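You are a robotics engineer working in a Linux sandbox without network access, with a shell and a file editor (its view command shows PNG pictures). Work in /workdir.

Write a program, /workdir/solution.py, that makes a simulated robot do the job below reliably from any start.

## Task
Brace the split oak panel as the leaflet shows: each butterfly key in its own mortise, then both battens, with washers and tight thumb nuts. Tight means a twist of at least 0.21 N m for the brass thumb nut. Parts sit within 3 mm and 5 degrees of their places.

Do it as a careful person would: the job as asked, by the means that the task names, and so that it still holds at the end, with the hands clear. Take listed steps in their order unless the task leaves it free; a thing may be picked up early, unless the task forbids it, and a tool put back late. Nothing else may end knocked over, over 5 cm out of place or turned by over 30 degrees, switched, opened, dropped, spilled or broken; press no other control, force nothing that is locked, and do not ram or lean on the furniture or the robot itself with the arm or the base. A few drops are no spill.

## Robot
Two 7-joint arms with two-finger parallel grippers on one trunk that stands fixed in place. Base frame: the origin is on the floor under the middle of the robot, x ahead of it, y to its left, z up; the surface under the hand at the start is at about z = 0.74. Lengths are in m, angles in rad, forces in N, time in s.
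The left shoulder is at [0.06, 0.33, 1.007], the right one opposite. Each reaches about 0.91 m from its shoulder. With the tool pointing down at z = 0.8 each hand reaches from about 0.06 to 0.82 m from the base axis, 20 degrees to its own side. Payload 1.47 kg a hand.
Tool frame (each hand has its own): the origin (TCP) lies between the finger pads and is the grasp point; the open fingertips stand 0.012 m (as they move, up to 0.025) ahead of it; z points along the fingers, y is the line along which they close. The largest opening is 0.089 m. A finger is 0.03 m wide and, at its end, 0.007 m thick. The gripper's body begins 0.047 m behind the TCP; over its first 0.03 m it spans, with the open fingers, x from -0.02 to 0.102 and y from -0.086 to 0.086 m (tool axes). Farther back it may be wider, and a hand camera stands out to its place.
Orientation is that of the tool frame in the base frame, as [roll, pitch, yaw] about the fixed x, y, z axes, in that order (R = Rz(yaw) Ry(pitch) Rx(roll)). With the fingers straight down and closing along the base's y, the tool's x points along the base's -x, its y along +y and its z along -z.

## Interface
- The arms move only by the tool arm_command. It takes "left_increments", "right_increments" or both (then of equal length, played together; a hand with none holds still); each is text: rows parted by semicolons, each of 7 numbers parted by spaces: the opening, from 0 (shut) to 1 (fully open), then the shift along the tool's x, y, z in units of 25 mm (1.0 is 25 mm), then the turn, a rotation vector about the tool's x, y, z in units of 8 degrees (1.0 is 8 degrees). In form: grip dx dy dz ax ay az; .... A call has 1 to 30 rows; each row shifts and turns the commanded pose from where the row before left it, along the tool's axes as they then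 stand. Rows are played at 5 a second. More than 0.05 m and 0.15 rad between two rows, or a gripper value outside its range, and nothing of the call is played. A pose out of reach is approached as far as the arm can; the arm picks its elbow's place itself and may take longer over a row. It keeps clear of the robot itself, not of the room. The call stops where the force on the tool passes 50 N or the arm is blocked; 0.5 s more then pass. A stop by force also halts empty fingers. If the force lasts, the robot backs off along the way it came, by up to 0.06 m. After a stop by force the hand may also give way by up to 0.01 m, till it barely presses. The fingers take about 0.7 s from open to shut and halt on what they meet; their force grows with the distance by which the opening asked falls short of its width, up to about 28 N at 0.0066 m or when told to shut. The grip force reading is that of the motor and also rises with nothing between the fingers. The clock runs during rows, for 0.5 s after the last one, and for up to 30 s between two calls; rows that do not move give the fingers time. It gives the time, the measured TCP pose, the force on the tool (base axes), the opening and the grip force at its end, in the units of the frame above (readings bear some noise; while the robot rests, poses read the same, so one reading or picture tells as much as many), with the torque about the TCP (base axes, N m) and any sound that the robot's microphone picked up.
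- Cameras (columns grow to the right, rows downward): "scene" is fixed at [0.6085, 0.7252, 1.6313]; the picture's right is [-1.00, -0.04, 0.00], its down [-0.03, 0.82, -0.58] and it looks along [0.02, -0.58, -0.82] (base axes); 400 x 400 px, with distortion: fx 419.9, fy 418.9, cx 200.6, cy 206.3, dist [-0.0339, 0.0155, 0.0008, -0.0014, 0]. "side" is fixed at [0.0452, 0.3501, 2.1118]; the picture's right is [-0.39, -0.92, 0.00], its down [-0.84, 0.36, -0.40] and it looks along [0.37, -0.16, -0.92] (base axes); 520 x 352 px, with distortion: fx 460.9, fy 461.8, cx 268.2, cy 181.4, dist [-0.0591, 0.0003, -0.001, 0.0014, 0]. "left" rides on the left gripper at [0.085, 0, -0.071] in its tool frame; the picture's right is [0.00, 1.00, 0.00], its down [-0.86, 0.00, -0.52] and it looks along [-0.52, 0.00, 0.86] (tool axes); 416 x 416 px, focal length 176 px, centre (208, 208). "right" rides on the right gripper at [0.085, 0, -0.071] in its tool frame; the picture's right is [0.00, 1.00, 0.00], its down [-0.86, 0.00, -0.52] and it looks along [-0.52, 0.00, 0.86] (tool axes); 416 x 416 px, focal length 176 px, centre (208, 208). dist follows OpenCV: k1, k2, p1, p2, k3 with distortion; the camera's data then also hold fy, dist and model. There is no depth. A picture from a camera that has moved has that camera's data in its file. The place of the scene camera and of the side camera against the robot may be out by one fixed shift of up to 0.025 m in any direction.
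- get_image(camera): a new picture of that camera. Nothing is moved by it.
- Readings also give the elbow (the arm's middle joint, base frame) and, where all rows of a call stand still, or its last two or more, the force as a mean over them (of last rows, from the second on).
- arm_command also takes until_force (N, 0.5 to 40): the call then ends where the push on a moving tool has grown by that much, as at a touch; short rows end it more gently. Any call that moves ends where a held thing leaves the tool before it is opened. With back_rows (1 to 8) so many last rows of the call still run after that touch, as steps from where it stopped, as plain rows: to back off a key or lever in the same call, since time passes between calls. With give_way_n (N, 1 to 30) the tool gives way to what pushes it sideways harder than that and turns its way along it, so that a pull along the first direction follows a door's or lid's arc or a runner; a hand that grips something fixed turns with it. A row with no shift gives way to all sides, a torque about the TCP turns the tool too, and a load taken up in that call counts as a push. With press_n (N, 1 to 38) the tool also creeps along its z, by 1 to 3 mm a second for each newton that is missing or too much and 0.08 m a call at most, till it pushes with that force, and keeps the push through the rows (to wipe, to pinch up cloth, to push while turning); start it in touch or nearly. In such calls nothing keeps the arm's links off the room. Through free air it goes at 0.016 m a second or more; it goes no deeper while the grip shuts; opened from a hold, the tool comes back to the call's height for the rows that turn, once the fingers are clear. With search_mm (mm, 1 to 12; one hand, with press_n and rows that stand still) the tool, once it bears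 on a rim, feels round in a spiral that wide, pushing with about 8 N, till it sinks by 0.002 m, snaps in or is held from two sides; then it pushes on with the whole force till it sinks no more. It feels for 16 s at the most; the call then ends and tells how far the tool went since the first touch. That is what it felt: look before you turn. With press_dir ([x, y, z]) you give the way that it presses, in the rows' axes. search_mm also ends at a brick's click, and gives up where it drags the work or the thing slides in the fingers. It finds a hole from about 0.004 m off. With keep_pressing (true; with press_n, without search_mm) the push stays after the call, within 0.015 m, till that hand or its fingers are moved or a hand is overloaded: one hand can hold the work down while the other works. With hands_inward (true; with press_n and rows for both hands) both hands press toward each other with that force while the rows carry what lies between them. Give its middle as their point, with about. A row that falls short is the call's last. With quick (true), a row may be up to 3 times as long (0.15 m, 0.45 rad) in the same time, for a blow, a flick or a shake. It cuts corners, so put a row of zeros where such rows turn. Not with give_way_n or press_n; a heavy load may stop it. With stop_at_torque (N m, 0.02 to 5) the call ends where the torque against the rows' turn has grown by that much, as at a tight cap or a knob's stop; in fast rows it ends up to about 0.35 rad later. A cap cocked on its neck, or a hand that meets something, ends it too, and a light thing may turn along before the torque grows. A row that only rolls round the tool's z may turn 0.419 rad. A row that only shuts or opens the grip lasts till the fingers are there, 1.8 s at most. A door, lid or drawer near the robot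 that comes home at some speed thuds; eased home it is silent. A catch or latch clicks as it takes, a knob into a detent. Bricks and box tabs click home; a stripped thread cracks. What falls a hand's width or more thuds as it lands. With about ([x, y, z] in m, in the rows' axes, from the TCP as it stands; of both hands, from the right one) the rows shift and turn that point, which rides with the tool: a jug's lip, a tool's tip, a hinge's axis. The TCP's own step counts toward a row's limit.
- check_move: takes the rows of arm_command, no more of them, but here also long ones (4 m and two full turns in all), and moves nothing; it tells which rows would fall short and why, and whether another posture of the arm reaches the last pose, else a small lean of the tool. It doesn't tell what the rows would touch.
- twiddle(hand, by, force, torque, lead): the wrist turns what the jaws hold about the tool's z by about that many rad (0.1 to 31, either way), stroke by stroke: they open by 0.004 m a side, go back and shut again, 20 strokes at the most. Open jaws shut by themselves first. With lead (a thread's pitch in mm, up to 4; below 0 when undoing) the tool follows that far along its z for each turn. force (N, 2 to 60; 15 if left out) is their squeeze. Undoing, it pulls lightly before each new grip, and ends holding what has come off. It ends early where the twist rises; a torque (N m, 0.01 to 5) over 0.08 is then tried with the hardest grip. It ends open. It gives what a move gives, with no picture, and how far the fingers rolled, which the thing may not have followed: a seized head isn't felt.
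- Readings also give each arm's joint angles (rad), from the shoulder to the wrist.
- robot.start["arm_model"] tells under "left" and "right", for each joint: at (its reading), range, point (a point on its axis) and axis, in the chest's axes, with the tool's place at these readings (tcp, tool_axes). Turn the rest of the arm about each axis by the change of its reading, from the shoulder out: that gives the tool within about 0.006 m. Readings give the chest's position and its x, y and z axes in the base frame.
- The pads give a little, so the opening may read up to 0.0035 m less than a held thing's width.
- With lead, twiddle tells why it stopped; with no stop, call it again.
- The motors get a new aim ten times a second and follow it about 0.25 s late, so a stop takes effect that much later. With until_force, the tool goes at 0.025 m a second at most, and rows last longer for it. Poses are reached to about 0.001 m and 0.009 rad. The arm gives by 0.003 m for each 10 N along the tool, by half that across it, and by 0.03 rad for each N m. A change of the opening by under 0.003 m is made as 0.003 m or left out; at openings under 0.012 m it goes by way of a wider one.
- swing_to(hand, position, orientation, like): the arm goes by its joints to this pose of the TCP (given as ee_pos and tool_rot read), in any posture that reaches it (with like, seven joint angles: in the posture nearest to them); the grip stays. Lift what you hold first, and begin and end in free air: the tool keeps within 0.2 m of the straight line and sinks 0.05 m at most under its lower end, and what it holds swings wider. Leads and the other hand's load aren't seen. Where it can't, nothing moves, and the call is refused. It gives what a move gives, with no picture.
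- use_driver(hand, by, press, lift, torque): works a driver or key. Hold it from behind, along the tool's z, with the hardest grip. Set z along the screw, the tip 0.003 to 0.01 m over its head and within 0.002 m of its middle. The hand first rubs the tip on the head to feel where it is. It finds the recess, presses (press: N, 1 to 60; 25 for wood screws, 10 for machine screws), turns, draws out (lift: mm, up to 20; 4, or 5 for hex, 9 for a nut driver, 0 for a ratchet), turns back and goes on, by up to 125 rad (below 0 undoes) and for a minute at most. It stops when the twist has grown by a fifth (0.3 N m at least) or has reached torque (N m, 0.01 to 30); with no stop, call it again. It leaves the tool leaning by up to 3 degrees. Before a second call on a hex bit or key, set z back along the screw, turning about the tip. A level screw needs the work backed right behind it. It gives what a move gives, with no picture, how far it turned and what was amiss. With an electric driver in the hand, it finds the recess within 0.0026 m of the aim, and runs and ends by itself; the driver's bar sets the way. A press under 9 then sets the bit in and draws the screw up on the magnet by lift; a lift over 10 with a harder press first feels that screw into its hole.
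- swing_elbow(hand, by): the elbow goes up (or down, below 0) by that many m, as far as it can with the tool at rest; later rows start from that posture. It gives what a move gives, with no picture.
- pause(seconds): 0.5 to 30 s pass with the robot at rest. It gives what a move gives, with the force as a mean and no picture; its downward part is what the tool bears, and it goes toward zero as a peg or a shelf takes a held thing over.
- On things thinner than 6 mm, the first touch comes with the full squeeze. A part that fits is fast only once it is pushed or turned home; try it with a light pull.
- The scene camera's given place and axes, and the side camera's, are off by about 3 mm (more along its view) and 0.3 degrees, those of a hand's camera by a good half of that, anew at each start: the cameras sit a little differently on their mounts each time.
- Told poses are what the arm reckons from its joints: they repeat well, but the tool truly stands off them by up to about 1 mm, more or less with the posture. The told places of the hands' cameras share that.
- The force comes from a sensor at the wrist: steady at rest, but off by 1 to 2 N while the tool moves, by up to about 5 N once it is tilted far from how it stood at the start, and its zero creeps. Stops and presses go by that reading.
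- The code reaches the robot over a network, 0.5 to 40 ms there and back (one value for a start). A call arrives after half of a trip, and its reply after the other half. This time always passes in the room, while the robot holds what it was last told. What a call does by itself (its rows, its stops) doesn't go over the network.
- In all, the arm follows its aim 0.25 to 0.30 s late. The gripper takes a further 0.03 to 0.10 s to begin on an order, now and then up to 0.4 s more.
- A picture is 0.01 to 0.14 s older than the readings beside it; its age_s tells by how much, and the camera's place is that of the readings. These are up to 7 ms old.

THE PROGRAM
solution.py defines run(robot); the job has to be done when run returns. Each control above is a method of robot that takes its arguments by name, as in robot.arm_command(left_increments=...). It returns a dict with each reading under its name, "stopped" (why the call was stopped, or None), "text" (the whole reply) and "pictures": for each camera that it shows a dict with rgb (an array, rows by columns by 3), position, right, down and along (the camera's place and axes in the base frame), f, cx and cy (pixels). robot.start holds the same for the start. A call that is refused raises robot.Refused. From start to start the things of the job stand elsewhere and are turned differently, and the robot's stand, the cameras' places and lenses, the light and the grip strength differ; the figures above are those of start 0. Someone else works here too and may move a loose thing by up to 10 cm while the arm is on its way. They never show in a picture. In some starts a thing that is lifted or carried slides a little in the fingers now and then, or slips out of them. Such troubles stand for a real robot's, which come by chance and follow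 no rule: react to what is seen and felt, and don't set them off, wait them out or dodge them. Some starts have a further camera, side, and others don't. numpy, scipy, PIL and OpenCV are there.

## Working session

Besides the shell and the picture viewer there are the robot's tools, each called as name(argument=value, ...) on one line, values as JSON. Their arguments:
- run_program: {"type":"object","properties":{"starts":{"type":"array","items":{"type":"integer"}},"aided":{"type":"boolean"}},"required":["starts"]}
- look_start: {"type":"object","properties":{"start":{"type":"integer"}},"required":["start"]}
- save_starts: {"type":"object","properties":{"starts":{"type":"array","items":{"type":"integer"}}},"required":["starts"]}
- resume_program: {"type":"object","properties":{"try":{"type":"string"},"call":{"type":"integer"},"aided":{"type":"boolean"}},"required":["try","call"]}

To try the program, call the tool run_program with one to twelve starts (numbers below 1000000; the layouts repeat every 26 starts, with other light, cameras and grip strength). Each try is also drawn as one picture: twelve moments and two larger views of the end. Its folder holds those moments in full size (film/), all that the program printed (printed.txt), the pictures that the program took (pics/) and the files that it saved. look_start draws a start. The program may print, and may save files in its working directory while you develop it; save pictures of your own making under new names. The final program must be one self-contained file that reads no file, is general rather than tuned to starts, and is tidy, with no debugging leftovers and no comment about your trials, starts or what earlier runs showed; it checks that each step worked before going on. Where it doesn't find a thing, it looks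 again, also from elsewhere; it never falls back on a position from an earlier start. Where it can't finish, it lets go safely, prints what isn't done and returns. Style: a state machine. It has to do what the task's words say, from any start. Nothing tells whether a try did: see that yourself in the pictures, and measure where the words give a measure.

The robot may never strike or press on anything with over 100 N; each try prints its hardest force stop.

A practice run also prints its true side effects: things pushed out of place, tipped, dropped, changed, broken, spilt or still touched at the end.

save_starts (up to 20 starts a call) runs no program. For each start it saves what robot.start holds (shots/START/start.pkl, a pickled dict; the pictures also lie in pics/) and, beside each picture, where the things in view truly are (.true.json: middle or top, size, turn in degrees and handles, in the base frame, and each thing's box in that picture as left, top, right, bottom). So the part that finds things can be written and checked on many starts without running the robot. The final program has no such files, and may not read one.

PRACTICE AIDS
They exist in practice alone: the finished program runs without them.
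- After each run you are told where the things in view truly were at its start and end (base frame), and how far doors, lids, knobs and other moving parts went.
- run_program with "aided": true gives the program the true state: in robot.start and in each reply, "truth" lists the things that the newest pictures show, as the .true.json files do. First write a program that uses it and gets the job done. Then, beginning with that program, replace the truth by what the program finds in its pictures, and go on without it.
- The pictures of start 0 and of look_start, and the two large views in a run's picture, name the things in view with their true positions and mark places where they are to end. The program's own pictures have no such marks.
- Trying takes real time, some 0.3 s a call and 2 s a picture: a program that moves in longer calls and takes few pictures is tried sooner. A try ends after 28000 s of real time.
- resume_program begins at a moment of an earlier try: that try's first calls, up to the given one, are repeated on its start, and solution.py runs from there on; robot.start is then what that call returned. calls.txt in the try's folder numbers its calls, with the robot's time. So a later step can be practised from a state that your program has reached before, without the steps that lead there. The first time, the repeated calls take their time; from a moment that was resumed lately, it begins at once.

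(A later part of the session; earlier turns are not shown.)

```bash
cd /workdir && cat src/g_job.py dev/log.py dev/util.py dev/build.sh
```

```text
# --------------------------------------------------------------------------- the job

class State(Enum):
    LOCATE = auto()
    CALIBRATE = auto()
    SURVEY = auto()
    CHOOSE = auto()
    PICK = auto()
    SET_DOWN = auto()
    FIT = auto()
    TIGHTEN = auto()
    CHECK = auto()
    RECOVER = auto()
    FINISH = auto()
    DONE = auto()


FAMILIES = ((KEYS, 0.002), ((BATTEN,), 0.003), ((WASHER,), 0.002), ((NUT,), 0.002))     # with the cell to search by
LIKELY = 0.45               # the least score of a part that counts as found
SURVEY_SPOTS = {"left": ((0.15, -0.08), (0.15, 0.10), (0.22, 0.29), (0.04, 0.30), (-0.18, 0.28), (-0.19, 0.0)),
                "right": ((0.21, -0.28), (0.03, -0.29), (-0.18, -0.24))}     # from the panel's middle
MAX_SETBACKS = 25


class Job:
    def __init__(self, robot):
        self.robot = robot
        readings = dict(robot.start)
        self.hands = {name: Hand(robot, name, readings) for name in SIDE}
        self.hand = None            # the hand at work; the other waits at its side
        self.panel = self.leaflet = None
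        self.bare = np.zeros((WORK_AREA.rows, WORK_AREA.columns), np.float32)
        self.loose = []
        self.steps = leaflet_steps()
        self.part = self.place = self.grip = None
        self.setbacks = self.surveys = 0

    def run(self):
        state = State.LOCATE
        while state is not State.DONE:
            try:
                state = getattr(self, state.name.lower())()
            except Setback as setback:
                print(f"{state.name.lower()}: {setback}")
                self.setbacks += 1
                state = (State.DONE if state is State.FINISH else
                         State.FINISH if self.setbacks > MAX_SETBACKS else State.RECOVER)

    # ----------------------------------------------------------------------- what is known

    @property
    def places(self):
        return [place for step in self.steps for place in step]

    @property
    def fitted(self):
        return [Part(place.shape, self.panel @ place.seat) for place in self.places if place.done]

    @property
    def open_mortises(self):
        return [place.shape for place in self.steps[0] if not place.done]

    @property
    def next_places(self):
        """The open places of the leaflet's first unfinished step."""
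        for step in self.steps:
            if not all(place.done for place in step):
                return [place for place in step if not place.done]
        return []

    def missing(self, shape):
        return (sum(place.shape is shape and not place.done for place in self.places)
                - sum(part.shape is shape for part in self.loose))

    def relief(self, but=None):
        parts = [part for part in self.loose if part is not but] + self.fitted
        return Relief(self.panel, self.leaflet, parts, self.bare)

    def table_only(self, view):
        bodies = [panel_corners(self.panel), panel_corners(self.panel, CRADLE_MARGIN)[4:]]
        bodies += [solid(part) for part in self.fitted]
        return view.without(bodies + ([] if self.leaflet is None else [leaflet_corners(self.leaflet)]))

    # ----------------------------------------------------------------------- moving about

    def travel(self, goal, opening=None):
        width = self.hand.opening if opening is None else opening
        self.hand.go(*self.relief().route(self.hand, goal, width), opening=opening)
        self.hand.check_hold()

    def park(self):
        name = self.hand.name
        self.travel(tool_pose(SHOULDER[name] + [0.30, SIDE[name] * 0.21, 0.04], math.pi), MAX_OPENING)

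    def use(self, name):
        """Send the other hand to its side and work with this one."""
        if self.hand is not self.hands[name]:
            self.hand = self.hand or self.hands["left" if name == "right" else "right"]
            self.park()
            self.hand = self.hands[name]

    def look_down(self, spot, height):
        self.travel(overhead(self.hand.name, spot, height), MAX_OPENING)
        return self.hand.look()

    # ----------------------------------------------------------------------- getting one's bearings

    def locate(self):
        views = [View(self.robot.start["pictures"][name], hand.tool, hand.opening) for name, hand in self.hands.items()]
        self.panel = next((panel for panel in map(find_panel, views) if panel is not None), None)
        if self.panel is None:
            return State.FINISH
        self.leaflet = find_leaflet(views, self.panel)
        return State.CALIBRATE

    def calibrate(self):
        for name in ("right", "left"):
            self.use(name)
            away = self.panel[:2, 3] - SHOULDER[name][:2]
            spot = SHOULDER[name][:2] + unit(away) * min(np.linalg.norm(away), 0.62)
            views = []
            for turn in (-1.3, 0.0, 1.3):
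                self.travel(tool_pose((*spot, self.panel[2, 3] + 0.15), bearing(name, spot) + math.pi + turn), MAX_OPENING)
                views.append(self.hand.look())
            views.append(self.look_down(spot, 0.25))
            result = calibrate(views, self.panel, self.open_mortises)
            if result is None:
                raise Setback(f"the {name} camera's pictures of the panel do not agree")
            self.hand.mount, self.panel = result
        return State.SURVEY

    def survey(self):
        views = []
        aside = 0.04 * min(self.surveys, 1) * np.array([-abs(math.cos(self.surveys)), math.sin(2.0 * self.surveys)])
        for name in sorted(SIDE, key=lambda name: name != self.hand.name):
            self.use(name)
            views += [self.look_down(self.panel[:2, 3] + spot + aside, 0.26) for spot in SURVEY_SPOTS[name]]
        self.surveys += 1
        leaflet = find_leaflet(views, self.panel)
        self.leaflet = self.leaflet if leaflet is None else leaflet
        views = [self.table_only(view) for view in views]
        self.bare = bare_table(views, self.panel, WORK_AREA)
        self.loose = []
        self.take_stock(views, self.panel[:2, 3] + [0.03, 0.0], 0.39, 0.48)
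        return State.CHOOSE

    def take_stock(self, views, centre, half_x, half_y):
        """Add the parts that these views show to the loose ones, as far as any are missing."""
        found = [part for shapes, cell in FAMILIES if any(self.missing(shape) > 0 for shape in shapes)
                 for part in match(views, shapes, Grid.around(centre, half_x, half_y, cell))]
        taken = list(self.loose)
        for part in sorted(found, key=lambda part: -part.score):
            if part.score < LIKELY or any(overlap(part, other) for other in taken):
                continue
            taken.append(part)
            around = at_height(circle(0.06) + part.position, TABLE_Z)
            ours = not part.shape.round or np.mean(WORK_AREA.values(self.bare, around)) > 0.25
            if ours and self.missing(part.shape) > 0:
                self.loose.append(part)

    # ----------------------------------------------------------------------- fetching a part

    def plan_grip(self, part, names=tuple(SIDE)):
        places = [place for place in self.next_places if place.shape is part.shape]
        return best_grip(part, self.relief(but=part), places, self.panel, names)

    def choose(self):
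        if not self.next_places:
            return State.FINISH
        wanted = {place.shape for place in self.next_places}
        options = [(self.plan_grip(part), part) for part in self.loose if part.shape in wanted]
        options = [(grip, part) for grip, part in options if grip]
        if not options:
            raise Setback("no part for the next step is to be seen within reach")
        self.grip, self.part = min(options, key=lambda option: option[0].cost + 0.3 * (option[0].hand != self.hand.name))
        return State.PICK

    def sighting(self, view, part):
        """The part as this view shows it near where it was last seen, or None."""
        half = part.shape.length / 2 + 0.025
        grid = Grid.around(part.position, half, half, 0.002 if part.shape is BATTEN else 0.001)
        found = match([self.table_only(view)], (part.shape,), grid)
        return next((other for other in found if np.linalg.norm(other.position - part.position) < 0.015), None)

    def pick(self):
        self.use(self.grip.hand)
        hand, part = self.hand, self.part
        seen = self.sighting(self.look_down(part.position, 0.19), part)
        if seen is None or seen.score < LIKELY:
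            print(f"the {part.shape.name} is no longer where it was; looking round for it")
            self.loose.remove(part)
            views = [self.look_down(part.position + [back, 0.0], 0.28) for back in (-0.09, 0.0)]
            self.take_stock([self.table_only(view) for view in views], part.position, 0.22, 0.22)
            return State.SURVEY if self.missing(part.shape) > 0 else State.CHOOSE
        part.frame = seen.frame
        grip = self.grip = self.plan_grip(part, (hand.name,))
        if grip is None:
            raise Setback(f"there is no room to grip the {part.shape.name}")
        tool = part.frame @ grip.hold.tool(grip.tilt, grip.roll)
        self.travel(raised(tool, HOVER), grip.opening)
        self.sighting(hand.look(), part)
        hand.settle(raised(tool, part.shape.height), within=0.0006, tries=2)
        if hand.feel(tool[2, 3] - hand.tool[2, 3], 4.0):
            if hand.tool[2, 3] > tool[2, 3] + 0.003:
                raise Setback(f"the fingers met something on their way down round the {part.shape.name}")
            hand.go(raised(hand.tool, 0.001))
        hand.open_to(0.0)
        self.loose.remove(part)
        if abs(hand.opening - grip.hold.width) > 0.004:
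            raise Setback(f"the fingers closed to {hand.opening * 1000:.0f} mm, which is not the {part.shape.name}")
        held = np.linalg.inv(grip.hold.tool(grip.tilt))
        if grip.roll == 0:
            held[[0, 2], 3] = (np.linalg.inv(hand.tool) @ part.frame)[[0, 2], 3]
        hand.held, hand.held_width = Part(part.shape, held), hand.opening
        hand.feel(0.012, 12.0)
        self.place = grip.place
        return State.FIT if grip.place else State.SET_DOWN

    def set_down(self):
        """Put the part that is held on the bare table, where it can be picked up with an upright tool."""
        hand, held, relief = self.hand, self.hand.held, self.relief()
        spots = relief.free_spots(held.shape.length / 2 + (0.01 if held.shape is BATTEN else 0.035))
        spots = [spot for spot in spots if 0.3 < np.linalg.norm(spot[:2] - SHOULDER["left"][:2]) < 0.66]
        spots.sort(key=lambda spot: np.linalg.norm(spot - hand.tool[:3, 3]) + np.linalg.norm(spot - self.panel[:3, 3]))
        options = []
        for spot in spots:
            frames = [flat(*spot, yaw) for yaw in np.radians(np.arange(0, 360, 30))]
            cost, frame = best_landing(hand.name, held.shape, held.frame, frames, relief, hand.held_width + 2 * RELEASE)
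            if frame is not None:
                onward = self.plan_grip(Part(held.shape, frame))
                options.append((cost + (onward.cost if onward else 9.0) + 0.02 * len(options), frame))
                if len(options) >= 8:
                    break
        if not options:
            raise Setback(f"there is no free spot for the {held.shape.name}")
        frame = min(options, key=lambda option: option[0])[1]
        self.travel(raised(frame @ np.linalg.inv(held.frame), 0.018))
        hand.feel(-0.026, 3.0)
        self.loose.append(Part(held.shape, frame))
        self.let_go()
        return State.CHOOSE

    def let_go(self):
        hand = self.hand
        hand.held = None
        hand.open_to(hand.opening + RELEASE)
        hand.go(raised(hand.tool, 0.035))

    # ----------------------------------------------------------------------- fitting it

    def measure_hold(self, views, spread):
        """Fit the held part's frame to its edges in the pictures."""
        held = self.hand.held
        if held.shape.kind == "key":
            dark = [apply(self.panel, at_height(mortise(key), 0.0)) for key in self.open_mortises]
            views = [view.without(dark + [solid(part) for part in self.fitted]) for view in views]
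        fit = fit_pose(views, part_edges(held.shape), held.frame, spread, (5, 3, 2), in_hand=True)
        if fit.match < 0.5:
            raise Setback(f"the {held.shape.name} has shifted in the fingers")
        held.frame = fit.frame

    def measure_panel(self, views):
        """The panel's frame as the arm reckons it in this posture."""
        held = self.hand.held
        views = [view.without([solid(part, 0.002) for part in self.fitted + [Part(held.shape, view.tool @ held.frame)]])
                 for view in views]
        fit = fit_pose(views, panel_edges(self.open_mortises), self.panel,
                       (0.002, 0.002, 0.001, 0.002, 0.002, 0.01), (5, 3, 2), faint=0.6)
        if fit.match < 0.6:
            raise Setback("the panel is not where it was")
        self.panel = flat(*fit.frame[:3, 3], heading(fit.frame))

    def fit(self):
        hand, place, held = self.hand, self.place, self.hand.held
        _, frame = best_landing(hand.name, place.shape, held.frame, same_ways(place.shape, self.panel @ place.seat),
                                self.relief(), hand.held_width + RELEASE)
        if frame is None:
            return State.SET_DOWN
        seat = np.linalg.inv(self.panel) @ frame

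        def over_seat(height):
            return raised(self.panel @ seat @ np.linalg.inv(held.frame), height)

        def height():
            return hand.tool[2, 3] - over_seat(0.0)[2, 3]

        self.travel(over_seat(place.entry + 0.035))
        views = [hand.look()]
        hand.go(over_seat(place.entry + 0.012))
        views.append(hand.look())
        self.measure_hold(views, (0.002, 0.002, 0.0005, 0.01, 0.01, 0.01))
        self.measure_panel(views)
        hand.settle(over_seat(place.entry + 0.003))
        hand.feel(place.slide - place.entry - 0.006, 4.0, shift=0.003)
        if height() > place.entry - 0.002:
            hand.press(10.0, search_mm=3)
        if height() > place.slide + 0.001 or place.shape is not NUT:
            hand.press(10.0)
        hand.check_hold()
        if height() > place.slide + 0.002:
            raise Setback(f"the {place.name} stops {(height() - place.slide) * 1000:.0f} mm short")
        if place.shape is NUT:
            return State.TIGHTEN
        self.let_go()
        return State.CHECK

    def tighten(self):
        hand, place = self.hand, self.place
        hand.held = None
        hand.open_to(NUT.width + RELEASE)
        x, y, z = (self.panel @ place.seat)[:3, 3]
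        upright = tool_pose((x, y, z + place.slide + 0.003 + fingertip(NUT.width)), yaw_and_lean(hand.tool)[0])
        hand.settle(upright)
        hand.open_to(0.0)
        hand.play([np.array([0, 0, 0, 0, 0, 0.14])] * 10, press_n=6)
        hand.open_to(NUT.width + RELEASE)
        for _ in range(6):
            tool = hand.tool
            hand.settle(tool_pose((x, y, tool[2, 3]), yaw_and_lean(tool)[0]), within=0.0005, tries=2)
            reply = hand.call("twiddle", hand=hand.name, by=4 * math.pi, force=20, torque=0.28, lead=THREAD_PITCH_MM)
            hand.grip = hand.opening / MAX_OPENING
            if reply["stopped"]:
                break
        self.let_go()
        return State.CHECK

    def check(self):
        place = self.place
        views = [self.hand.look(), self.look_down((self.panel @ place.seat)[:2, 3], 0.20)]
        fit = fit_pose(views, part_edges(place.shape), self.panel @ place.seat, (0.003,) * 3 + (0.05,) * 3, (5, 3, 2))
        place.done = True
        return State.CHOOSE

    # ----------------------------------------------------------------------- setbacks and the end

    def recover(self):
        hand = self.hand
        if hand.held and abs(hand.opening - hand.held_width) < 0.003:
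            hand.feel(0.045, 20.0)
            return State.SET_DOWN
        self.let_go()
        return State.SURVEY

    def finish(self):
        for place in self.places:
            if not place.done:
                print(f"not done: the {place.name}")
        if self.hand:
            if self.hand.held:
                self.let_go()
            self.park()
        return State.DONE


def run(robot):
    Job(robot).run()
import pickle as _pickle, sys as _sys, re as _re
np.set_printoptions(precision=1,suppress=True,linewidth=200)
_count=[0]; _L=open('log.txt','w'); _T=[0.0]; _TRUTH={}; _N=[0]
def _log(*a): _L.write('%6.1f #%d '%(_T[0],_N[0])+' '.join(str(x) for x in a)+'\n'); _L.flush()
_print=print
def print(*a): _print('%.0f'%_T[0],*a); _log('PRINT',*a)
def _six(A,B):
    d=np.linalg.inv(A)@B; return np.r_[d[:3,3],Rotation.from_matrix(d[:3,:3]).as_rotvec()]*1000
_look=Hand.look
def _logged_look(self):
    v=_look(self)
    f=_sys._getframe(1); tag=f.f_code.co_name
    if tag=='look_down': tag=f.f_back.f_code.co_name.strip('<>')+'D'
    J=_JOB[0]
    _pickle.dump(dict(png=cv2.imencode('.png',v.rgb.astype(np.uint8))[1],f=v.focal,cx=208.,cy=208.,tool=v.tool,opening=v.opening,mount=v.mount,hand=self.name,t=self.readings['t'],truth=self.readings.get('truth'),
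        panel=J and J.panel,leaflet=J and J.leaflet,held=self.held and (self.held.shape.name,self.held.frame),place=J and J.place and J.place.name,done=J and [p.name for p in J.places if p.done],part=J and J.part and (J.part.shape.name,J.part.frame)),open('v_%03d_%s_%s.pkl'%(_count[0],self.name[0],tag),'wb'))
    _log('  look',_count[0],tag); v.number=_count[0]; _count[0]+=1
    return v
Hand.look=_logged_look
_call=Hand.call
def _logged_call(self,control,**k):
    r=_call(self,control,**k); _N[0]+=1; _T[0]=self.readings['t']
    if control!='get_image':
        opt={a:b for a,b in k.items() if 'increments' not in a and a not in('press_dir','hand')}
        short=_re.findall(r'fell short[^\n]*|[^\n]*(?:first touch|sound|rolled|search)[^\n]*',r['text'])
        if opt or r['stopped'] or short or _sys._getframe(2).f_code.co_name=='open_to':
            _log('   ',self.name[0],control[:7],opt,'pos',self.tool[:3,3]*1000,'w %.1f'%(self.opening*1000),'F',self.read('ft_force'),'Tz %.3f'%self.read('wrist_torque')[2],'j7 %.2f'%self.turn,'STOP '+r['stopped'][:70] if r['stopped'] else '',[s[:160] for s in short] or '')
    return r
Hand.call=_logged_call
_fit_pose=fit_pose
def fit_pose(views,edges,frame,*a,**k):
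    r=_fit_pose(views,edges,frame,*a,**k); _log('  fit',_sys._getframe(1).f_code.co_name,_six(frame,r.frame),'match %.2f seen %.2f'%(r.match,r.seen)); return r
_JOB=[None]
def _wrap(name):
    f=getattr(Job,name)
    def g(self,*a,**k):
        _JOB[0]=self
        _log(name.upper(),self.hand and self.hand.name,self.place.name if name in('fit','tighten','check') else '')
        r=f(self,*a,**k)
        if name=='survey': _log('  loose',[(p.shape.name[:7],*np.round(p.position,3).tolist(),round(float(p.score),2)) for p in self.loose])
        if name=='calibrate': _log('  panel',self.panel[:3,3]*1000)
        if name in('pick',) and self.grip: G=self.grip; _log('  grip',self.part.shape.name,self.part.position*1000,G.hand,'tilt',G.tilt,'roll',G.roll,'w %.0f'%(G.hold.width*1000),'cost %.2f'%G.cost,G.place and G.place.name)
        return r
    setattr(Job,name,g)
for _s in State:
    if _s is not State.DONE: _wrap(_s.name.lower())
_sighting=Job.sighting
def _logged_sighting(self,view,part):
    r=_sighting(self,view,part); _log('  sight',part.shape.name,r and ('%.2f'%r.score,(r.position-part.position)*1000)); return r
Job.sighting=_logged_sighting
_settle=Hand.settle
def _logged_settle(self,goal,**k):
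    _settle(self,goal,**k); _log('  settled',(self.tool[:3,3]-goal[:3,3])*1000,_six(goal,self.tool)[3:],'goal',goal[:3,3]*1000)
Hand.settle=_logged_settle
import pickle, json, numpy as np, cv2
def start(n): return pickle.load(open(f'/workdir/shots/{n}/start.pkl','rb'))
def truth(n):
    out={}
    import glob
    for f in glob.glob(f'/workdir/shots/{n}/pics/*.true.json'):
        for t in json.load(open(f))['things']:
            out[(t['name'],tuple(t['centre']))]=t
    return list(out.values())
def save(name,rgb): cv2.imwrite('/workdir/v/'+name,cv2.cvtColor(rgb,cv2.COLOR_RGB2BGR))
def up(im,k): return cv2.resize(im,None,fx=k,fy=k,interpolation=cv2.INTER_CUBIC)
def sheet(ims,cols):
    h=max(i.shape[0] for i in ims); w=max(i.shape[1] for i in ims)
    rows=(len(ims)+cols-1)//cols
    o=np.zeros((rows*h,cols*w,3),np.uint8)
    for k,i in enumerate(ims):
        if i.ndim==2: i=np.dstack([i]*3)
        o[k//cols*h:k//cols*h+i.shape[0],k%cols*w:k%cols*w+i.shape[1]]=i
    return o
import glob
def pics(run,pat='*'):
    return [pickle.load(open(f,'rb')) for f in sorted(glob.glob(f'/workdir/runs/{run}*/pic_{pat}.pkl'))]
def proj(p,X):
    d=np.asarray(X,float)-p['position']
    z=d@p['along']; x=d@p['right']/z; y=d@p['down']/z
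    if 'dist' in p:
        k1,k2,p1,p2,k3=p['dist']; r2=x*x+y*y; k=1+k1*r2+k2*r2*r2+k3*r2**3
        x,y=x*k+2*p1*x*y+p2*(r2+2*x*x), y*k+p1*(r2+2*y*y)+2*p2*x*y
    return np.stack([p['cx']-.5+p['f']*x,p['cy']-.5+p.get('fy',p['f'])*y],-1)
def ortho(p,x0,x1,y0,y1,z,res):
    xs=np.arange(x0,x1,res); ys=np.arange(y0,y1,res)
    X=np.stack(np.meshgrid(xs,ys,[z],indexing='ij'),-1)[:,:,0]
    uv=proj(p,X).astype(np.float32)
    return cv2.remap(p['rgb'],uv[...,0],uv[...,1],cv2.INTER_CUBIC)
def mkview(S,p,h=None,L=None):
    L=L or p['last']; h=h or p.get('cam','left')
    T=np.eye(4); T[:3,:3]=S.Rotation.from_euler('xyz',L[h+'_tool_rot']).as_matrix(); T[:3,3]=L[h+'_ee_pos']
    return S.View(p,T,L[h+'_grip_width'])
PANEL={0:(.614,.125),1:(.564,.075),3:(.564,.175),10:(.564,.175),12:(.564,.175),6:(.564,.225),11:(.564,.225),13:(.564,.225),4:(.564,.025),5:(.564,.025),7:(.564,.025),14:(.564,.025),25:(.564,.025)}
def panel_xy(n): return PANEL.get(n%26,(.564,.125))
def views(S,run,pat='*'):
    out=[]
    for f in sorted(glob.glob(f'/workdir/runs/{run}/v_{pat}.pkl')):
        p=pickle.load(open(f,'rb'))
        v=S.View(dict(rgb=cv2.imdecode(p['png'],1),f=p['f'],cx=p['cx'],cy=p['cy']),p['tool'],p['opening'],p['mount'])
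        v.hand=p['hand']; v.t=p['t']; v.truth=p['truth']; v.file=f.split('/')[-1]; v.extra=p
        out.append(v)
    return out
def u8(x): return np.clip(x,0,255).astype(np.uint8)
def tparts(S,n):
    import math
    names={'extra large butterfly key':S.KEYS[0],'medium butterfly key':S.KEYS[1],'large butterfly key':S.KEYS[2],'small butterfly key':S.KEYS[3],'pale batten':S.BATTEN,'thick white washer':S.WASHER,'brass thumb nut':S.NUT}
    out=[]
    for t in (truth(n%26) if isinstance(n,int) else n):
        if t['name'] in names:
            c=t['centre']; sh=names[t['name']]
            if any(s is sh and np.hypot(*(f[:2,3]-c[:2]))<.004 for s,f in out): continue
            out.append((sh,S.flat(c[0],c[1],c[2]-sh.height/2,math.radians(t['yaw']+90))))
    return out
#!/bin/bash
# build.sh [extra files...] : concatenates src into solution.py (and dev/sol.py for offline tests)
cd /workdir; python3 - "$@" <<'P'
import glob,sys
s='\n\n'.join(open(f).read().strip('\n')+'\n' for f in sorted(glob.glob('src/*.py')))
open('dev/sol.py','w').write(s)
for f in sys.argv[1:]: s+='\n\n'+open(f).read()
open('solution.py','w').write(s)
compile(s,'solution.py','exec')
P
```

```bash
cd /workdir && cut -c1-260 runs/012_start1/log.txt | grep -v "  look" | head -230
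```

```text
   0.0 #0 LOCATE None 
   0.0 #0   fit find_panel [-1.7  3.1  3.1 -0.6  2.2 -5.2] match 1.00 seen 0.99
   0.0 #0   fit find_panel [ 1.2 -1.2  1.9 -4.   2.6 -3.7] match 0.73 seen 0.98
   0.0 #0 CALIBRATE None 
  41.4 #19   panel [563.8  74.9 769.8]
  41.4 #19 SURVEY left 
  67.1 #38   loose [('washer', 0.704, -0.241, 0.94), ('washer', 0.71, 0.027, 0.93), ('washer', 0.706, 0.391, 0.91), ('batten', 0.588, 0.297, 0.91), ('thumb n', 0.726, 0.317, 0.9), ('washer', 0.72, 0.071, 0.9), ('thumb n', 0.418, 0.429, 0.89), ('thumb n', 0.398
  67.1 #38 CHOOSE right 
  67.1 #38 PICK right 
  83.8 #41   sight small key ('0.89', array([0., 0.]))
  87.6 #43   sight small key ('0.86', array([-1., -1.]))
  88.5 #44   settled [-0.  -0.3 -0.1] [-1.6 -2.   1.4] goal [383.8 -67.1 798. ]
  90.3 #45     l arm_com {'until_force': 4.0} pos [383.6 -66.9 774.9] w 60.0 F [ 0.1  0.  -0.1] Tz 0.010 j7 -1.41  
  92.2 #46     l arm_com {} pos [383.6 -66.9 775.2] w 42.0 F [ 0.1  0.2 -0.3] Tz 0.010 j7 -1.41  
  93.3 #47     l arm_com {'until_force': 12.0} pos [383.3 -66.7 787.6] w 42.0 F [ 0.1  0.1 -0.4] Tz 0.010 j7 -1.39  
  93.3 #47   grip small key [383.8 -67.1] left tilt 0.0 roll 0.0 w 42 cost 0.08 small key
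  93.3 #47 FIT left small key
  98.5 #51   fit measure_hold [-3.9  0.2 -0.1 -6.6  3.4  5.9] match 0.59 seen 0.39
  98.5 #51   fit measure_panel [-0.2  0.1  0.1  0.3  0.8 -1.4] match 0.84 seen 0.33
 102.2 #56   settled [-0.5 -0.2  0.1] [-4.2 -6.6  1.4] goal [559.8 213.6 808.2]
 103.4 #57     l arm_com {'until_force': 4.0} pos [560.  213.6 805. ] w 42.0 F [ 0.1 -0.1  0.3] Tz 0.000 j7 -1.68 STOP stopped in row 3 (left hand): the force on the tool changed by as much 
 110.9 #58     l arm_com {'press_n': 10.0, 'search_mm': 3} pos [562.7 222.8 804.4] w 42.0 F [-1.   0.3  8.7] Tz 0.010 j7 -1.69  ['the left tool went since the first touch: [0.0028, 0.0092, -0.0006]']
 112.3 #59     l arm_com {'press_n': 10.0} pos [562.8 222.8 804.4] w 42.0 F [0.  0.1 9.4] Tz 0.000 j7 -1.69  
 112.3 #59 PRINT fit: the small key stops 8 mm short
 112.3 #59 RECOVER left 
 115.2 #60     l arm_com {'until_force': 20.0} pos [560.3 223.5 844.4] w 42.0 F [ 0.   0.  -0.2] Tz 0.000 j7 -1.63  
 115.2 #60 SET_DOWN left 
 120.8 #62     l arm_com {'until_force': 3.0} pos [376.9 137.  774.4] w 42.0 F [ 0.3 -0.1  0.5] Tz 0.020 j7 -0.12 STOP stopped in row 7 (left hand): the force on the tool changed by as much 
 121.7 #63     l arm_com {} pos [376.8 137.  774.4] w 51.9 F [ 0.1 -0.1  0.1] Tz 0.010 j7 -0.12  
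 122.5 #64 CHOOSE left 
 122.5 #64 PICK left 
 124.6 #66   sight small key ('0.89', array([-2., -4.]))
 126.7 #68   sight small key ('0.81', array([0., 0.]))
 127.6 #69   settled [ 0.  -0.5 -0.2] [-1.6 -3.   0.4] goal [378. 136. 798.]
 129.4 #70     l arm_com {'until_force': 4.0} pos [377.8 135.8 775.7] w 60.0 F [ 0.  -0.2 -0.1] Tz 0.010 j7 -0.09  
 131.0 #71     l arm_com {} pos [377.8 136.  776.6] w 42.0 F [0. 0. 0.] Tz 0.010 j7 -0.08  
 132.2 #72     l arm_com {'until_force': 12.0} pos [377.2 136.1 788.2] w 42.0 F [-0.3 -0.1 -0.4] Tz 0.000 j7 -0.03  
 132.2 #72   grip small key [378. 136.] left tilt 0.0 roll 0.0 w 42 cost 0.05 small key
 132.2 #72 FIT left small key
 134.0 #73     l arm_com {} pos [337.1 174.7 821.7] w 0.0 F [ 0.1  0.1 -0.3] Tz 0.010 j7 -0.24 STOP stopped in row 6 (left hand): the held thing left the tool; the comman 
 134.0 #73 PRINT fit: the left hand did not get where it was sent (stopped in row 6 (left hand): the held thing left the tool; the commanded pose is now the measured one)
 134.0 #73 RECOVER left 
 134.9 #74     l arm_com {} pos [337.2 174.5 821.8] w 9.9 F [ 0.1  0.3 -0.1] Tz 0.010 j7 -0.24  
 135.7 #75 SURVEY left 
 162.6 #94   loose [('washer', 0.706, 0.391, 0.95), ('washer', 0.704, -0.241, 0.93), ('washer', 0.71, 0.027, 0.93), ('washer', 0.72, 0.071, 0.91), ('thumb n', 0.726, 0.319, 0.9), ('thumb n', 0.418, 0.429, 0.9), ('thumb n', 0.4, -0.201, 0.9), ('batten', 0.582, 
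 162.6 #94 CHOOSE right 
 162.6 #94 PICK right 
 177.2 #97   sight small key ('0.89', array([0., 0.]))
 179.6 #99   sight small key ('0.74', array([ 0., -1.]))
 180.6 #100   settled [ 0.2 -0.3  0.3] [-1.6  4.  -3.8] goal [353.6 158.9 798. ]
 182.3 #101     l arm_com {'until_force': 4.0} pos [353.4 158.4 775.9] w 59.7 F [0. 0. 0.] Tz 0.010 j7 -0.91  
 184.0 #102     l arm_com {} pos [353.4 158.4 776. ] w 42.3 F [-0.1  0.1  0.2] Tz 0.010 j7 -0.91  
 185.1 #103     l arm_com {'until_force': 12.0} pos [353.3 158.3 788.5] w 42.3 F [ 0.   0.1 -0.1] Tz 0.000 j7 -0.90  
 185.1 #103   grip small key [353.6 158.9] left tilt 0.0 roll 0.0 w 42 cost 0.08 small key
 185.1 #103 FIT left small key
 189.1 #107   fit measure_hold [ 3.5 -0.5 -0.2  6.5 -0.8  1.9] match 0.64 seen 0.38
 189.1 #107   fit measure_panel [ 0.3  0.8 -0.   0.6 -0.6 -0.1] match 0.96 seen 0.34
 192.9 #112   settled [0.6 0.3 0.2] [-0.8  2.5 -3.6] goal [560.4 214.  809.1]
 194.0 #113     l arm_com {'until_force': 4.0} pos [560.2 213.8 805.9] w 42.3 F [-0.2  0.   0.4] Tz 0.010 j7 -1.77 STOP stopped in row 3 (left hand): the force on the tool changed by as much 
 200.9 #114     l arm_com {'press_n': 10.0, 'search_mm': 3} pos [562.9 214.5 796.6] w 42.0 F [ 0.9 -0.6  0.4] Tz 0.000 j7 -1.78 STOP stopped in row 4 (left hand): it sank and bears again, or is held from ['the left tool went since the first touch: [0.0025, 0.0
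 202.2 #115     l arm_com {'press_n': 10.0} pos [563.8 214.6 796.4] w 42.0 F [-4.5 -0.3 10.5] Tz 0.060 j7 -1.78  
 203.6 #116     l arm_com {} pos [564.4 214.8 796.4] w 51.9 F [ 0.1 -0.1  0. ] Tz 0.010 j7 -1.78  
 205.0 #118 CHECK left small key
 208.4 #121   fit check [ -0.4   0.3  -1.9 -20.4   4.7   9.6] match 0.70 seen 0.58
 208.4 #121 CHOOSE left 
 208.4 #121 PICK left 
 210.9 #123   sight large key ('0.76', array([2., 0.]))
 214.8 #125   sight large key ('0.71', array([0., 1.]))
 215.9 #126   settled [-0.4 -0.2  0.1] [0.6 2.  2.4] goal [427.6 324.9 794.1]
 217.7 #127     l arm_com {'until_force': 4.0} pos [428.3 324.1 771.3] w 82.1 F [ 0.1 -0.2  0.4] Tz 0.000 j7 0.62  
 219.4 #128     l arm_com {} pos [427.8 324.3 771.4] w 64.1 F [ 0.1 -0.1  0. ] Tz 0.000 j7 0.62  
 220.5 #129     l arm_com {'until_force': 12.0} pos [427.4 324.5 783.3] w 64.1 F [ 0.1  0.1 -0.4] Tz 0.000 j7 0.64  
 220.5 #129   grip large key [427.6 324.9] left tilt 0.0 roll 0.0 w 64 cost 0.08 large key
 220.5 #129 FIT left large key
 227.4 #133   fit measure_hold [-0.3 -0.3  0.1  9.9 -3.7  3.2] match 0.80 seen 0.38
 227.4 #133   fit measure_panel [-0.3  0.2 -0.1  2.2 -1.9  3.6] match 0.96 seen 0.50
 228.9 #135   settled [-0.1  0.1  0.1] [-2.9  2.1  3.6] goal [563.8 105.  804. ]
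 230.7 #136     l arm_com {'until_force': 4.0} pos [563.6 103.7 792.6] w 64.1 F [ 0.4 -0.9  0.6] Tz -0.020 j7 -1.54 STOP stopped in row 5 (left hand): the force on the tool changed by as much 
 232.0 #137     l arm_com {'press_n': 10.0} pos [564.3 103.8 792.1] w 64.1 F [-4.4 -0.6 12. ] Tz -0.010 j7 -1.54  
 233.7 #138     l arm_com {} pos [564.  103.9 792.1] w 73.9 F [ 0.2  0.1 -0.1] Tz 0.010 j7 -1.54  
 235.2 #140 CHECK left large key
 238.4 #143   fit check [  0.   -0.4  -1.3 -46.6  15.8   8.2] match 0.68 seen 0.59
 238.4 #143 CHOOSE left 
 238.4 #143 PICK left 
 240.9 #145   sight medium key ('0.87', array([-0.5,  0.5]))
 244.1 #147   sight medium key ('0.80', array([0.5, 0.5]))
 245.9 #149   settled [-0.2 -0.2  0.5] [-0.6  2.  -0.5] goal [597.1 369.4 796.4]
 247.6 #150     l arm_com {'until_force': 4.0} pos [597.3 369.2 773.6] w 70.8 F [ 0.2  0.  -0.1] Tz 0.010 j7 0.21  
 249.3 #151     l arm_com {} pos [597.3 368.9 773.8] w 53.1 F [0.2 0.  0. ] Tz 0.010 j7 0.21  
 250.4 #152     l arm_com {'until_force': 12.0} pos [596.9 369.2 785.5] w 53.1 F [ 0.   0.3 -0.3] Tz 0.010 j7 0.23  
 250.4 #152   grip medium key [597.1 369.4] left tilt 0.0 roll 0.0 w 53 cost 0.10 medium key
 250.4 #152 FIT left medium key
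 256.4 #156   fit measure_hold [-0.2 -1.3 -0.1  1.  -0.1 -0.1] match 0.39 seen 0.17
 256.4 #156 PRINT fit: the medium key has shifted in the fingers
 256.4 #156 RECOVER left 
 259.4 #157     l arm_com {'until_force': 20.0} pos [564.8  46.4 861. ] w 52.8 F [ 0.3 -0.2  0.2] Tz 0.010 j7 -1.32  
 259.4 #157 SET_DOWN left 
 264.5 #159     l arm_com {'until_force': 3.0} pos [379.4  60.  776. ] w 52.8 F [0.1 0.2 0.5] Tz 0.020 j7 -0.64 STOP stopped in row 6 (left hand): the force on the tool changed by as much 
 265.4 #160     l arm_com {} pos [379.4  60.  776. ] w 62.9 F [0.1 0.1 0. ] Tz 0.020 j7 -0.64  
 266.1 #161 CHOOSE left 
 266.1 #161 PICK left 
 268.2 #163   sight medium key ('0.89', array([-0.5, -0.5]))
 270.5 #165   sight medium key ('0.79', array([ 0.5, -0.5]))
 271.6 #166   settled [-0.2  0.4 -0.6] [-1.6 -4.  -0.3] goal [379.5  59.5 796.4]
 273.3 #167     l arm_com {'until_force': 4.0} pos [379.1  59.2 774.5] w 70.8 F [ 0.1 -0.2 -0.1] Tz 0.000 j7 -0.69  
 274.8 #168     l arm_com {} pos [379.1  59.3 774.6] w 52.8 F [ 0.2 -0.1  0. ] Tz 0.000 j7 -0.69  
 275.9 #169     l arm_com {'until_force': 12.0} pos [379.3  59.6 786.6] w 52.8 F [ 0.   0.1 -0.3] Tz 0.000 j7 -0.65  
 275.9 #169   grip medium key [379.5  59.5] left tilt 0.0 roll 0.0 w 53 cost 0.05 medium key
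 275.9 #169 FIT left medium key
 279.5 #173   fit measure_hold [ 1.5  0.4 -0.1  3.1 -0.7  1.9] match 0.36 seen 0.18
 279.5 #173 PRINT fit: the medium key has shifted in the fingers
 279.5 #173 RECOVER left 
 282.5 #174     l arm_com {'until_force': 20.0} pos [563.5  45.8 862.4] w 52.8 F [ 0.   0.1 -0.2] Tz 0.000 j7 -1.34  
 282.5 #174 SET_DOWN left 
 287.6 #176     l arm_com {'until_force': 3.0} pos [380.4  60.6 774.6] w 52.8 F [ 0.   0.  -0.1] Tz 0.010 j7 -0.71 STOP stopped in row 7 (left hand): the force on the tool changed by as much 
 288.6 #177     l arm_com {} pos [380.4  60.6 774.6] w 62.9 F [ 0.  -0.1 -0.1] Tz 0.010 j7 -0.71  
 289.3 #178 CHOOSE left 
 289.3 #178 PICK left 
 291.6 #180   sight medium key ('0.89', array([0.5, 0.5]))
 293.9 #182   sight medium key ('0.81', array([ 0.5, -0.5]))
 296.4 #185   settled [ 0.2  0.7 -0.2] [-1.6  0.  -0.3] goal [380.5  60.5 796.4]
 298.1 #186     l arm_com {'until_force': 4.0} pos [380.9  60.6 775. ] w 70.8 F [ 0.1 -0.1  0.1] Tz 0.010 j7 -0.74  
 299.8 #187     l arm_com {} pos [381.   60.7 775.2] w 52.8 F [0.  0.  0.2] Tz 0.010 j7 -0.74  
 300.9 #188     l arm_com {'until_force': 12.0} pos [380.8  61.  786.9] w 52.8 F [ 0.2 -0.2 -0.4] Tz 0.010 j7 -0.70  
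 300.9 #188   grip medium key [380.5  60.5] left tilt 0.0 roll 0.0 w 53 cost 0.05 medium key
 300.9 #188 FIT left medium key
 304.7 #192   fit measure_hold [-0.2 -0.8 -0.   1.8 -2.6  2.7] match 0.56 seen 0.20
 304.7 #192   fit measure_panel [-0.1 -0.1  0.3  1.6  0.  -2. ] match 0.98 seen 0.60
 308.4 #197   settled [-0.3  0.4 -0.1] [6.2 3.2 0.1] goal [563.8  46.6 808.2]
 310.2 #198     l arm_com {'until_force': 4.0} pos [563.6  45.8 795.9] w 52.8 F [ 0.8 -0.9  0.6] Tz 0.010 j7 -1.43 STOP stopped in row 5 (left hand): the force on the tool changed by as much 
 311.5 #199     l arm_com {'press_n': 10.0} pos [564.1  45.9 795.8] w 52.8 F [-5.   0.1 11.9] Tz 0.060 j7 -1.43  
 312.9 #200     l arm_com {} pos [563.7  46.1 795.7] w 62.9 F [ 0.2 -0.1  0.1] Tz 0.000 j7 -1.42  
 314.3 #202 CHECK left medium key
 317.7 #205   fit check [  0.3   0.4  -2.4 -16.6   9.3   2.3] match 0.70 seen 0.59
 317.7 #205 CHOOSE left 
 317.7 #205 PICK left 
 326.4 #208   sight extra large key ('0.79', array([ 0.5, -0.5]))
 329.2 #210   sight extra large key ('0.71', array([ 0.5, -0.5]))
 330.6 #211   settled [ 0.4 -0.1  0.6] [-0.2 -4.  -4.6] goal [710.6 -52.9 794.8]
 332.3 #212     r arm_com {'until_force': 4.0} pos [710.3 -52.9 771.8] w 38.3 F [ 1.   0.7 -0.4] Tz -0.050 j7 -1.12  
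 333.4 #213     r arm_com {} pos [710.3 -53.  771.7] w 21.5 F [ 0.9  0.7 -0.4] Tz -0.050 j7 -1.12  
 334.6 #214     r arm_com {'until_force': 12.0} pos [710.3 -53.2 783.9] w 21.5 F [ 0.7  0.9 -0.5] Tz -0.060 j7 -1.11  
 334.6 #214   grip extra large key [718.1 -53.6] right tilt 0.3 roll 0.0 w 20 cost 1.45 None
 334.6 #214 SET_DOWN right 
 341.4 #216     r arm_com {'until_force': 3.0} pos [356.5  13.3 772.6] w 20.3 F [1.8 0.6 1.1] Tz 0.050 j7 -0.73 STOP stopped in row 6 (right hand): the force on the tool changed by as muc 
 342.4 #217     r arm_com {} pos [356.5  13.3 772.6] w 29.9 F [1.8 0.6 0.7] Tz 0.060 j7 -0.73  
 343.1 #218 CHOOSE right 
 343.1 #218 PICK right 
 351.7 #221   sight extra large key ('0.89', array([-0.5, -1.5]))
 354.4 #223   sight extra large key ('0.70', array([ 0.5, -0.5]))
 356.6 #225   settled [ 0.1 -0.4  0.3] [ 0.6 -2.   0.4] goal [359.5  18.5 791.1]
 358.3 #226     l arm_com {'until_force': 4.0} pos [359.4  18.  768.4] w 88.7 F [ 0.3 -0.3  0.1] Tz 0.000 j7 -0.47  
 359.8 #227     l arm_com {} pos [359.4  17.8 768.7] w 74.8 F [ 0.  -0.3  0.1] Tz 0.000 j7 -0.47  
 360.9 #228     l arm_com {'until_force': 12.0} pos [359.5  18.5 780.9] w 74.8 F [ 0.6  0.1 -0.1] Tz 0.020 j7 -0.46  
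 360.9 #228   grip extra large key [359.5  18.5] left tilt 0.0 roll 0.0 w 75 cost 0.04 extra large key
 360.9 #228 FIT left extra large key
 364.9 #232   fit measure_hold [-0.3 -1.6 -0.   4.5  0.5 -1.5] match 0.89 seen 0.35
 364.9 #232   fit measure_panel [-0.2 -0.1 -0.3  0.5 -0.  -1. ] match 0.95 seen 0.33
 366.4 #234   settled [-0.2  0.2 -0.5] [-2.1 -4.5  2.3] goal [563.6 -60.8 801.5]
 368.1 #235     l arm_com {'until_force': 4.0} pos [563.9 -61.5 789.9] w 74.8 F [ 0.5 -1.1  0.6] Tz -0.030 j7 -1.35 STOP stopped in row 5 (left hand): the force on the tool changed by as much 
 369.4 #236     l arm_com {'press_n': 10.0} pos [564.3 -61.6 789.5] w 74.8 F [-2.8  0.2 11.5] Tz -0.040 j7 -1.34  
 370.8 #237     l arm_com {} pos [564.2 -61.5 789.4] w 84.7 F [ 0.3 -0.1  0.2] Tz 0.010 j7 -1.34  
 372.2 #239 CHECK left extra large key
 375.1 #242   fit check [ 0.7 -0.4 -0.4 -0.1 -8.6  0.3] match 0.69 seen 0.59
 375.1 #242 CHOOSE left 
 375.1 #242 PICK left 
 378.1 #244   sight batten ('0.84', array([2., 0.]))
 381.7 #246   sight batten ('0.89', array([0., 0.]))
 383.3 #247   settled [ 0.1 -0.2  0.4] [-1.6 -2.  -2.7] goal [589.6 296.9 788.2]
 384.9 #248     l arm_com {'until_force': 4.0} pos [589.4 297.2 770. ] w 43.5 F [ 0.2 -0.1  0. ] Tz 0.010 j7 -0.41  
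 386.0 #249     l arm_com {} pos [589.6 296.4 769.6] w 26.1 F [ 0.  -0.1  0.3] Tz 0.020 j7 -0.40  
 387.1 #250     l arm_com {'until_force': 12.0} pos [588.8 297.1 781.7] w 26.1 F [ 0.  -0.3 -0.6] Tz 0.020 j7 -0.39  
 387.1 #250   grip batten [589.6 296.9] left tilt 0.0 roll 0.0 w 26 cost 0.12 second batten
 387.1 #250 FIT left second batten
 390.7 #254   fit measure_hold [-0.4 -0.3 -0.9  1.4  6.  -1.4] match 0.94 seen 0.44
 390.7 #254   fit measure_panel [ 0.8  0.1  0.2  0.5 -0.6 -0.1] match 0.98 seen 0.51
 391.7 #255   settled [-0.2  0.1  0.2] [-3.2  3.   1.9] goal [564.1 162.1 841.5]
 395.2 #256     l arm_com {'until_force': 4.0} pos [564.5 161.7 799.8] w 26.1 F [ 0.1 -0.7  2.8] Tz 0.030 j7 -0.28  
 396.6 #257     l arm_com {'press_n': 10.0} pos [564.7 161.6 799.7] w 26.1 F [-3.6 -0.5  9.9] Tz 0.020 j7 -0.28  
 397.9 #258     l arm_com {} pos [564.6 161.7 799.7] w 36.0 F [ 0.2  0.  -0.1] Tz 0.010 j7 -0.28  
 399.4 #260 CHECK left second batten
 401.4 #263   fit check [ 0.4 -0.5 -0.7 -6.5  1.2  2. ] match 0.95 seen 0.55
 401.4 #263 CHOOSE left 
 401.4 #263 PICK left 
 408.4 #266   sight batten ('0.95', array([-2., -2.]))
 411.8 #268   sight batten ('0.91', array([2., 0.]))
 414.2 #270   settled [ 0.5 -0.  -0. ] [ 5.6 -2.  -0.4] goal [ 579.6 -167.1  788.2]
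 415.7 #271     r arm_com {'until_force': 4.0} pos [ 579.6 -167.2  770.7] w 44.1 F [ 0.4  0.  -0.1] Tz 0.000 j7 -0.76  
 416.9 #272     r arm_com {} pos [ 579.5 -166.8  770.3] w 26.1 F [0.4 0.2 0. ] Tz 0.010 j7 -0.76  
 418.0 #273     r arm_com {'until_force': 12.0} pos [ 579.2 -167.1  782.4] w 26.1 F [ 0.4  0.4 -0.6] Tz 0.000 j7 -0.76  
 418.0 #273   grip batten [ 579.6 -167.1] right tilt 0.0 roll 0.0 w 26 cost 0.08 first batten
 418.0 #273 FIT right first batten
 421.6 #277   fit measure_hold [ 1.1 -0.3 -0.2 -0.3  7.1  6.1] match 0.93 seen 0.44
 421.6 #277   fit measure_panel [-0.5 -0.1  0.2 -0.1  0.4  6.8] match 0.98 seen 0.45
 425.3 #282   settled [-0.1  0.2 -0.7] [ 1.3 -5.1 -3.9] goal [562.9 -10.1 841.6]
 426.5 #283     r arm_com {'until_force': 4.0} pos [563.3 -11.1 838. ] w 26.1 F [ 0.3  0.3 -0.3] Tz -0.010 j7 -1.23 STOP stopped in row 3 (right hand): the force on the tool changed by as muc 
 432.9 #284     r arm_com {'press_n': 10.0, 'search_mm': 3} pos [561.5  -8.9 799.9] w 26.1 F [0.8 0.3 0.7] Tz -0.010 j7 -1.24 STOP stopped in row 4 (right hand): it sank and bears again, or is held fro ['the right tool went since the first touch: [-0.0022, 0.0
 434.2 #285     r arm_com {'press_n': 10.0} pos [561.7  -8.7 799.9] w 26.1 F [-1.  -2.3  9.8] Tz 0.040 j7 -1.24  
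 435.6 #286     r arm_com {} pos [561.5  -8.8 799.8] w 36.0 F [ 0.6  0.2 -0.2] Tz 0.000 j7 -1.24  
 437.1 #288 CHECK right first batten
 439.3 #291   fit check [-1.1  1.1 -0.1 -9.9 -2.3  2.6] match 0.97 seen 0.54
 439.3 #291 CHOOSE right 
 439.3 #291 PICK right 
 442.7 #293   sight washer ('0.98', array([0., 0.]))
 446.2 #295   sight washer ('0.96', array([0., 0.]))
 447.9 #297   settled [ 0.3 -0.2 -0.1] [ 1.6 -0.  -1.8] goal [ 703.6 -241.1  774.5]
 448.9 #298     r arm_com {'until_force': 4.0} pos [ 703.8 -241.   766.6] w 41.5 F [ 0.6 -0.2 -0.5] Tz 0.000 j7 0.36  
 449.8 #299     r arm_com {} pos [ 703.7 -240.9  766.4] w 23.5 F [ 0.5 -0.1 -0.2] Tz 0.000 j7 0.36  
 451.0 #300     r arm_com {'until_force': 12.0} pos [ 703.5 -240.8  778.5] w 23.5 F [ 0.6 -0.4 -0.4] Tz 0.000 j7 0.36  
 451.0 #300   grip washer [ 703.6 -241.1] right tilt 0.0 roll 0.0 w 24 cost 0.08 washer on the far stud of the first batten
 451.0 #300 FIT right washer on the far stud of the first batten
 453.7 #301     r arm_com {} pos [650.9 -68.2 849.7] w 0.0 F [ 1.  -0.3 -0.6] Tz 0.000 j7 -0.30 STOP stopped in row 11 (right hand): the held thing left the tool; the comm 
 453.7 #301 PRINT fit: the right hand did not get where it was sent (stopped in row 11 (right hand): the held thing left the tool; the commanded pose is now the measured one)
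 453.7 #301 RECOVER right 
 454.6 #302     r arm_com {} pos [650.7 -68.1 849.7] w 9.9 F [ 0.5  0.  -0.2] Tz 0.000 j7 -0.30  
 455.4 #303 SURVEY right 
 481.9 #322   loose [('washer', 0.71, 0.028, 0.92), ('washer', 0.72, 0.072, 0.92), ('thumb n', 0.726, 0.318, 0.91), ('washer', 0.706, 0.392, 0.9), ('thumb n', 0.776, -0.192, 0.89), ('thumb n', 0.398, -0.202, 0.88), ('thumb n', 0.418, 0.43, 0.85), ('washer', 0.
 481.9 #322 CHOOSE left 
 481.9 #322 PICK left 
 489.1 #324   sight washer ('0.97', array([-1., -1.]))
 492.1 #326   sight washer ('0.95', array([ 1., -0.]))
 493.0 #327   settled [-0.1 -0.2 -0.1] [-1.6  2.   0. ] goal [704.6 390.6 774.5]
 494.0 #328     l arm_com {'until_force': 4.0} pos [704.9 390.  766.9] w 42.0 F [ 0.1 -0.1 -0.1] Tz 0.020 j7 -0.61  
 494.9 #329     l arm_com {} pos [704.8 390.  766.9] w 24.1 F [ 0.1 -0.2  0. ] Tz 0.010 j7 -0.61  
 496.1 #330     l arm_com {'until_force': 12.0} pos [704.6 390.  778.4] w 24.1 F [ 0.4 -0.1 -0.5] Tz 0.000 j7 -0.60  
 496.1 #330   grip washer [704.6 390.6] left tilt 0.0 roll 0.0 w 24 cost 0.04 washer on the far stud of the second batten
 496.1 #330 FIT left washer on the far stud of the second batten
 500.4 #334   fit measure_hold [-0.1 -0.3 -0.7  0.3 -8.6 -0. ] match 0.91 seen 0.57
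 500.4 #334   fit measure_panel [ 0.4  0.1 -0.2 -0.6 -0.1 -5.5] match 0.97 seen 0.39
 501.2 #335   settled [-0.2 -0.   0.1] [-1.3 -1.4 -0.2] goal [632.3 161.3 838.4]
```

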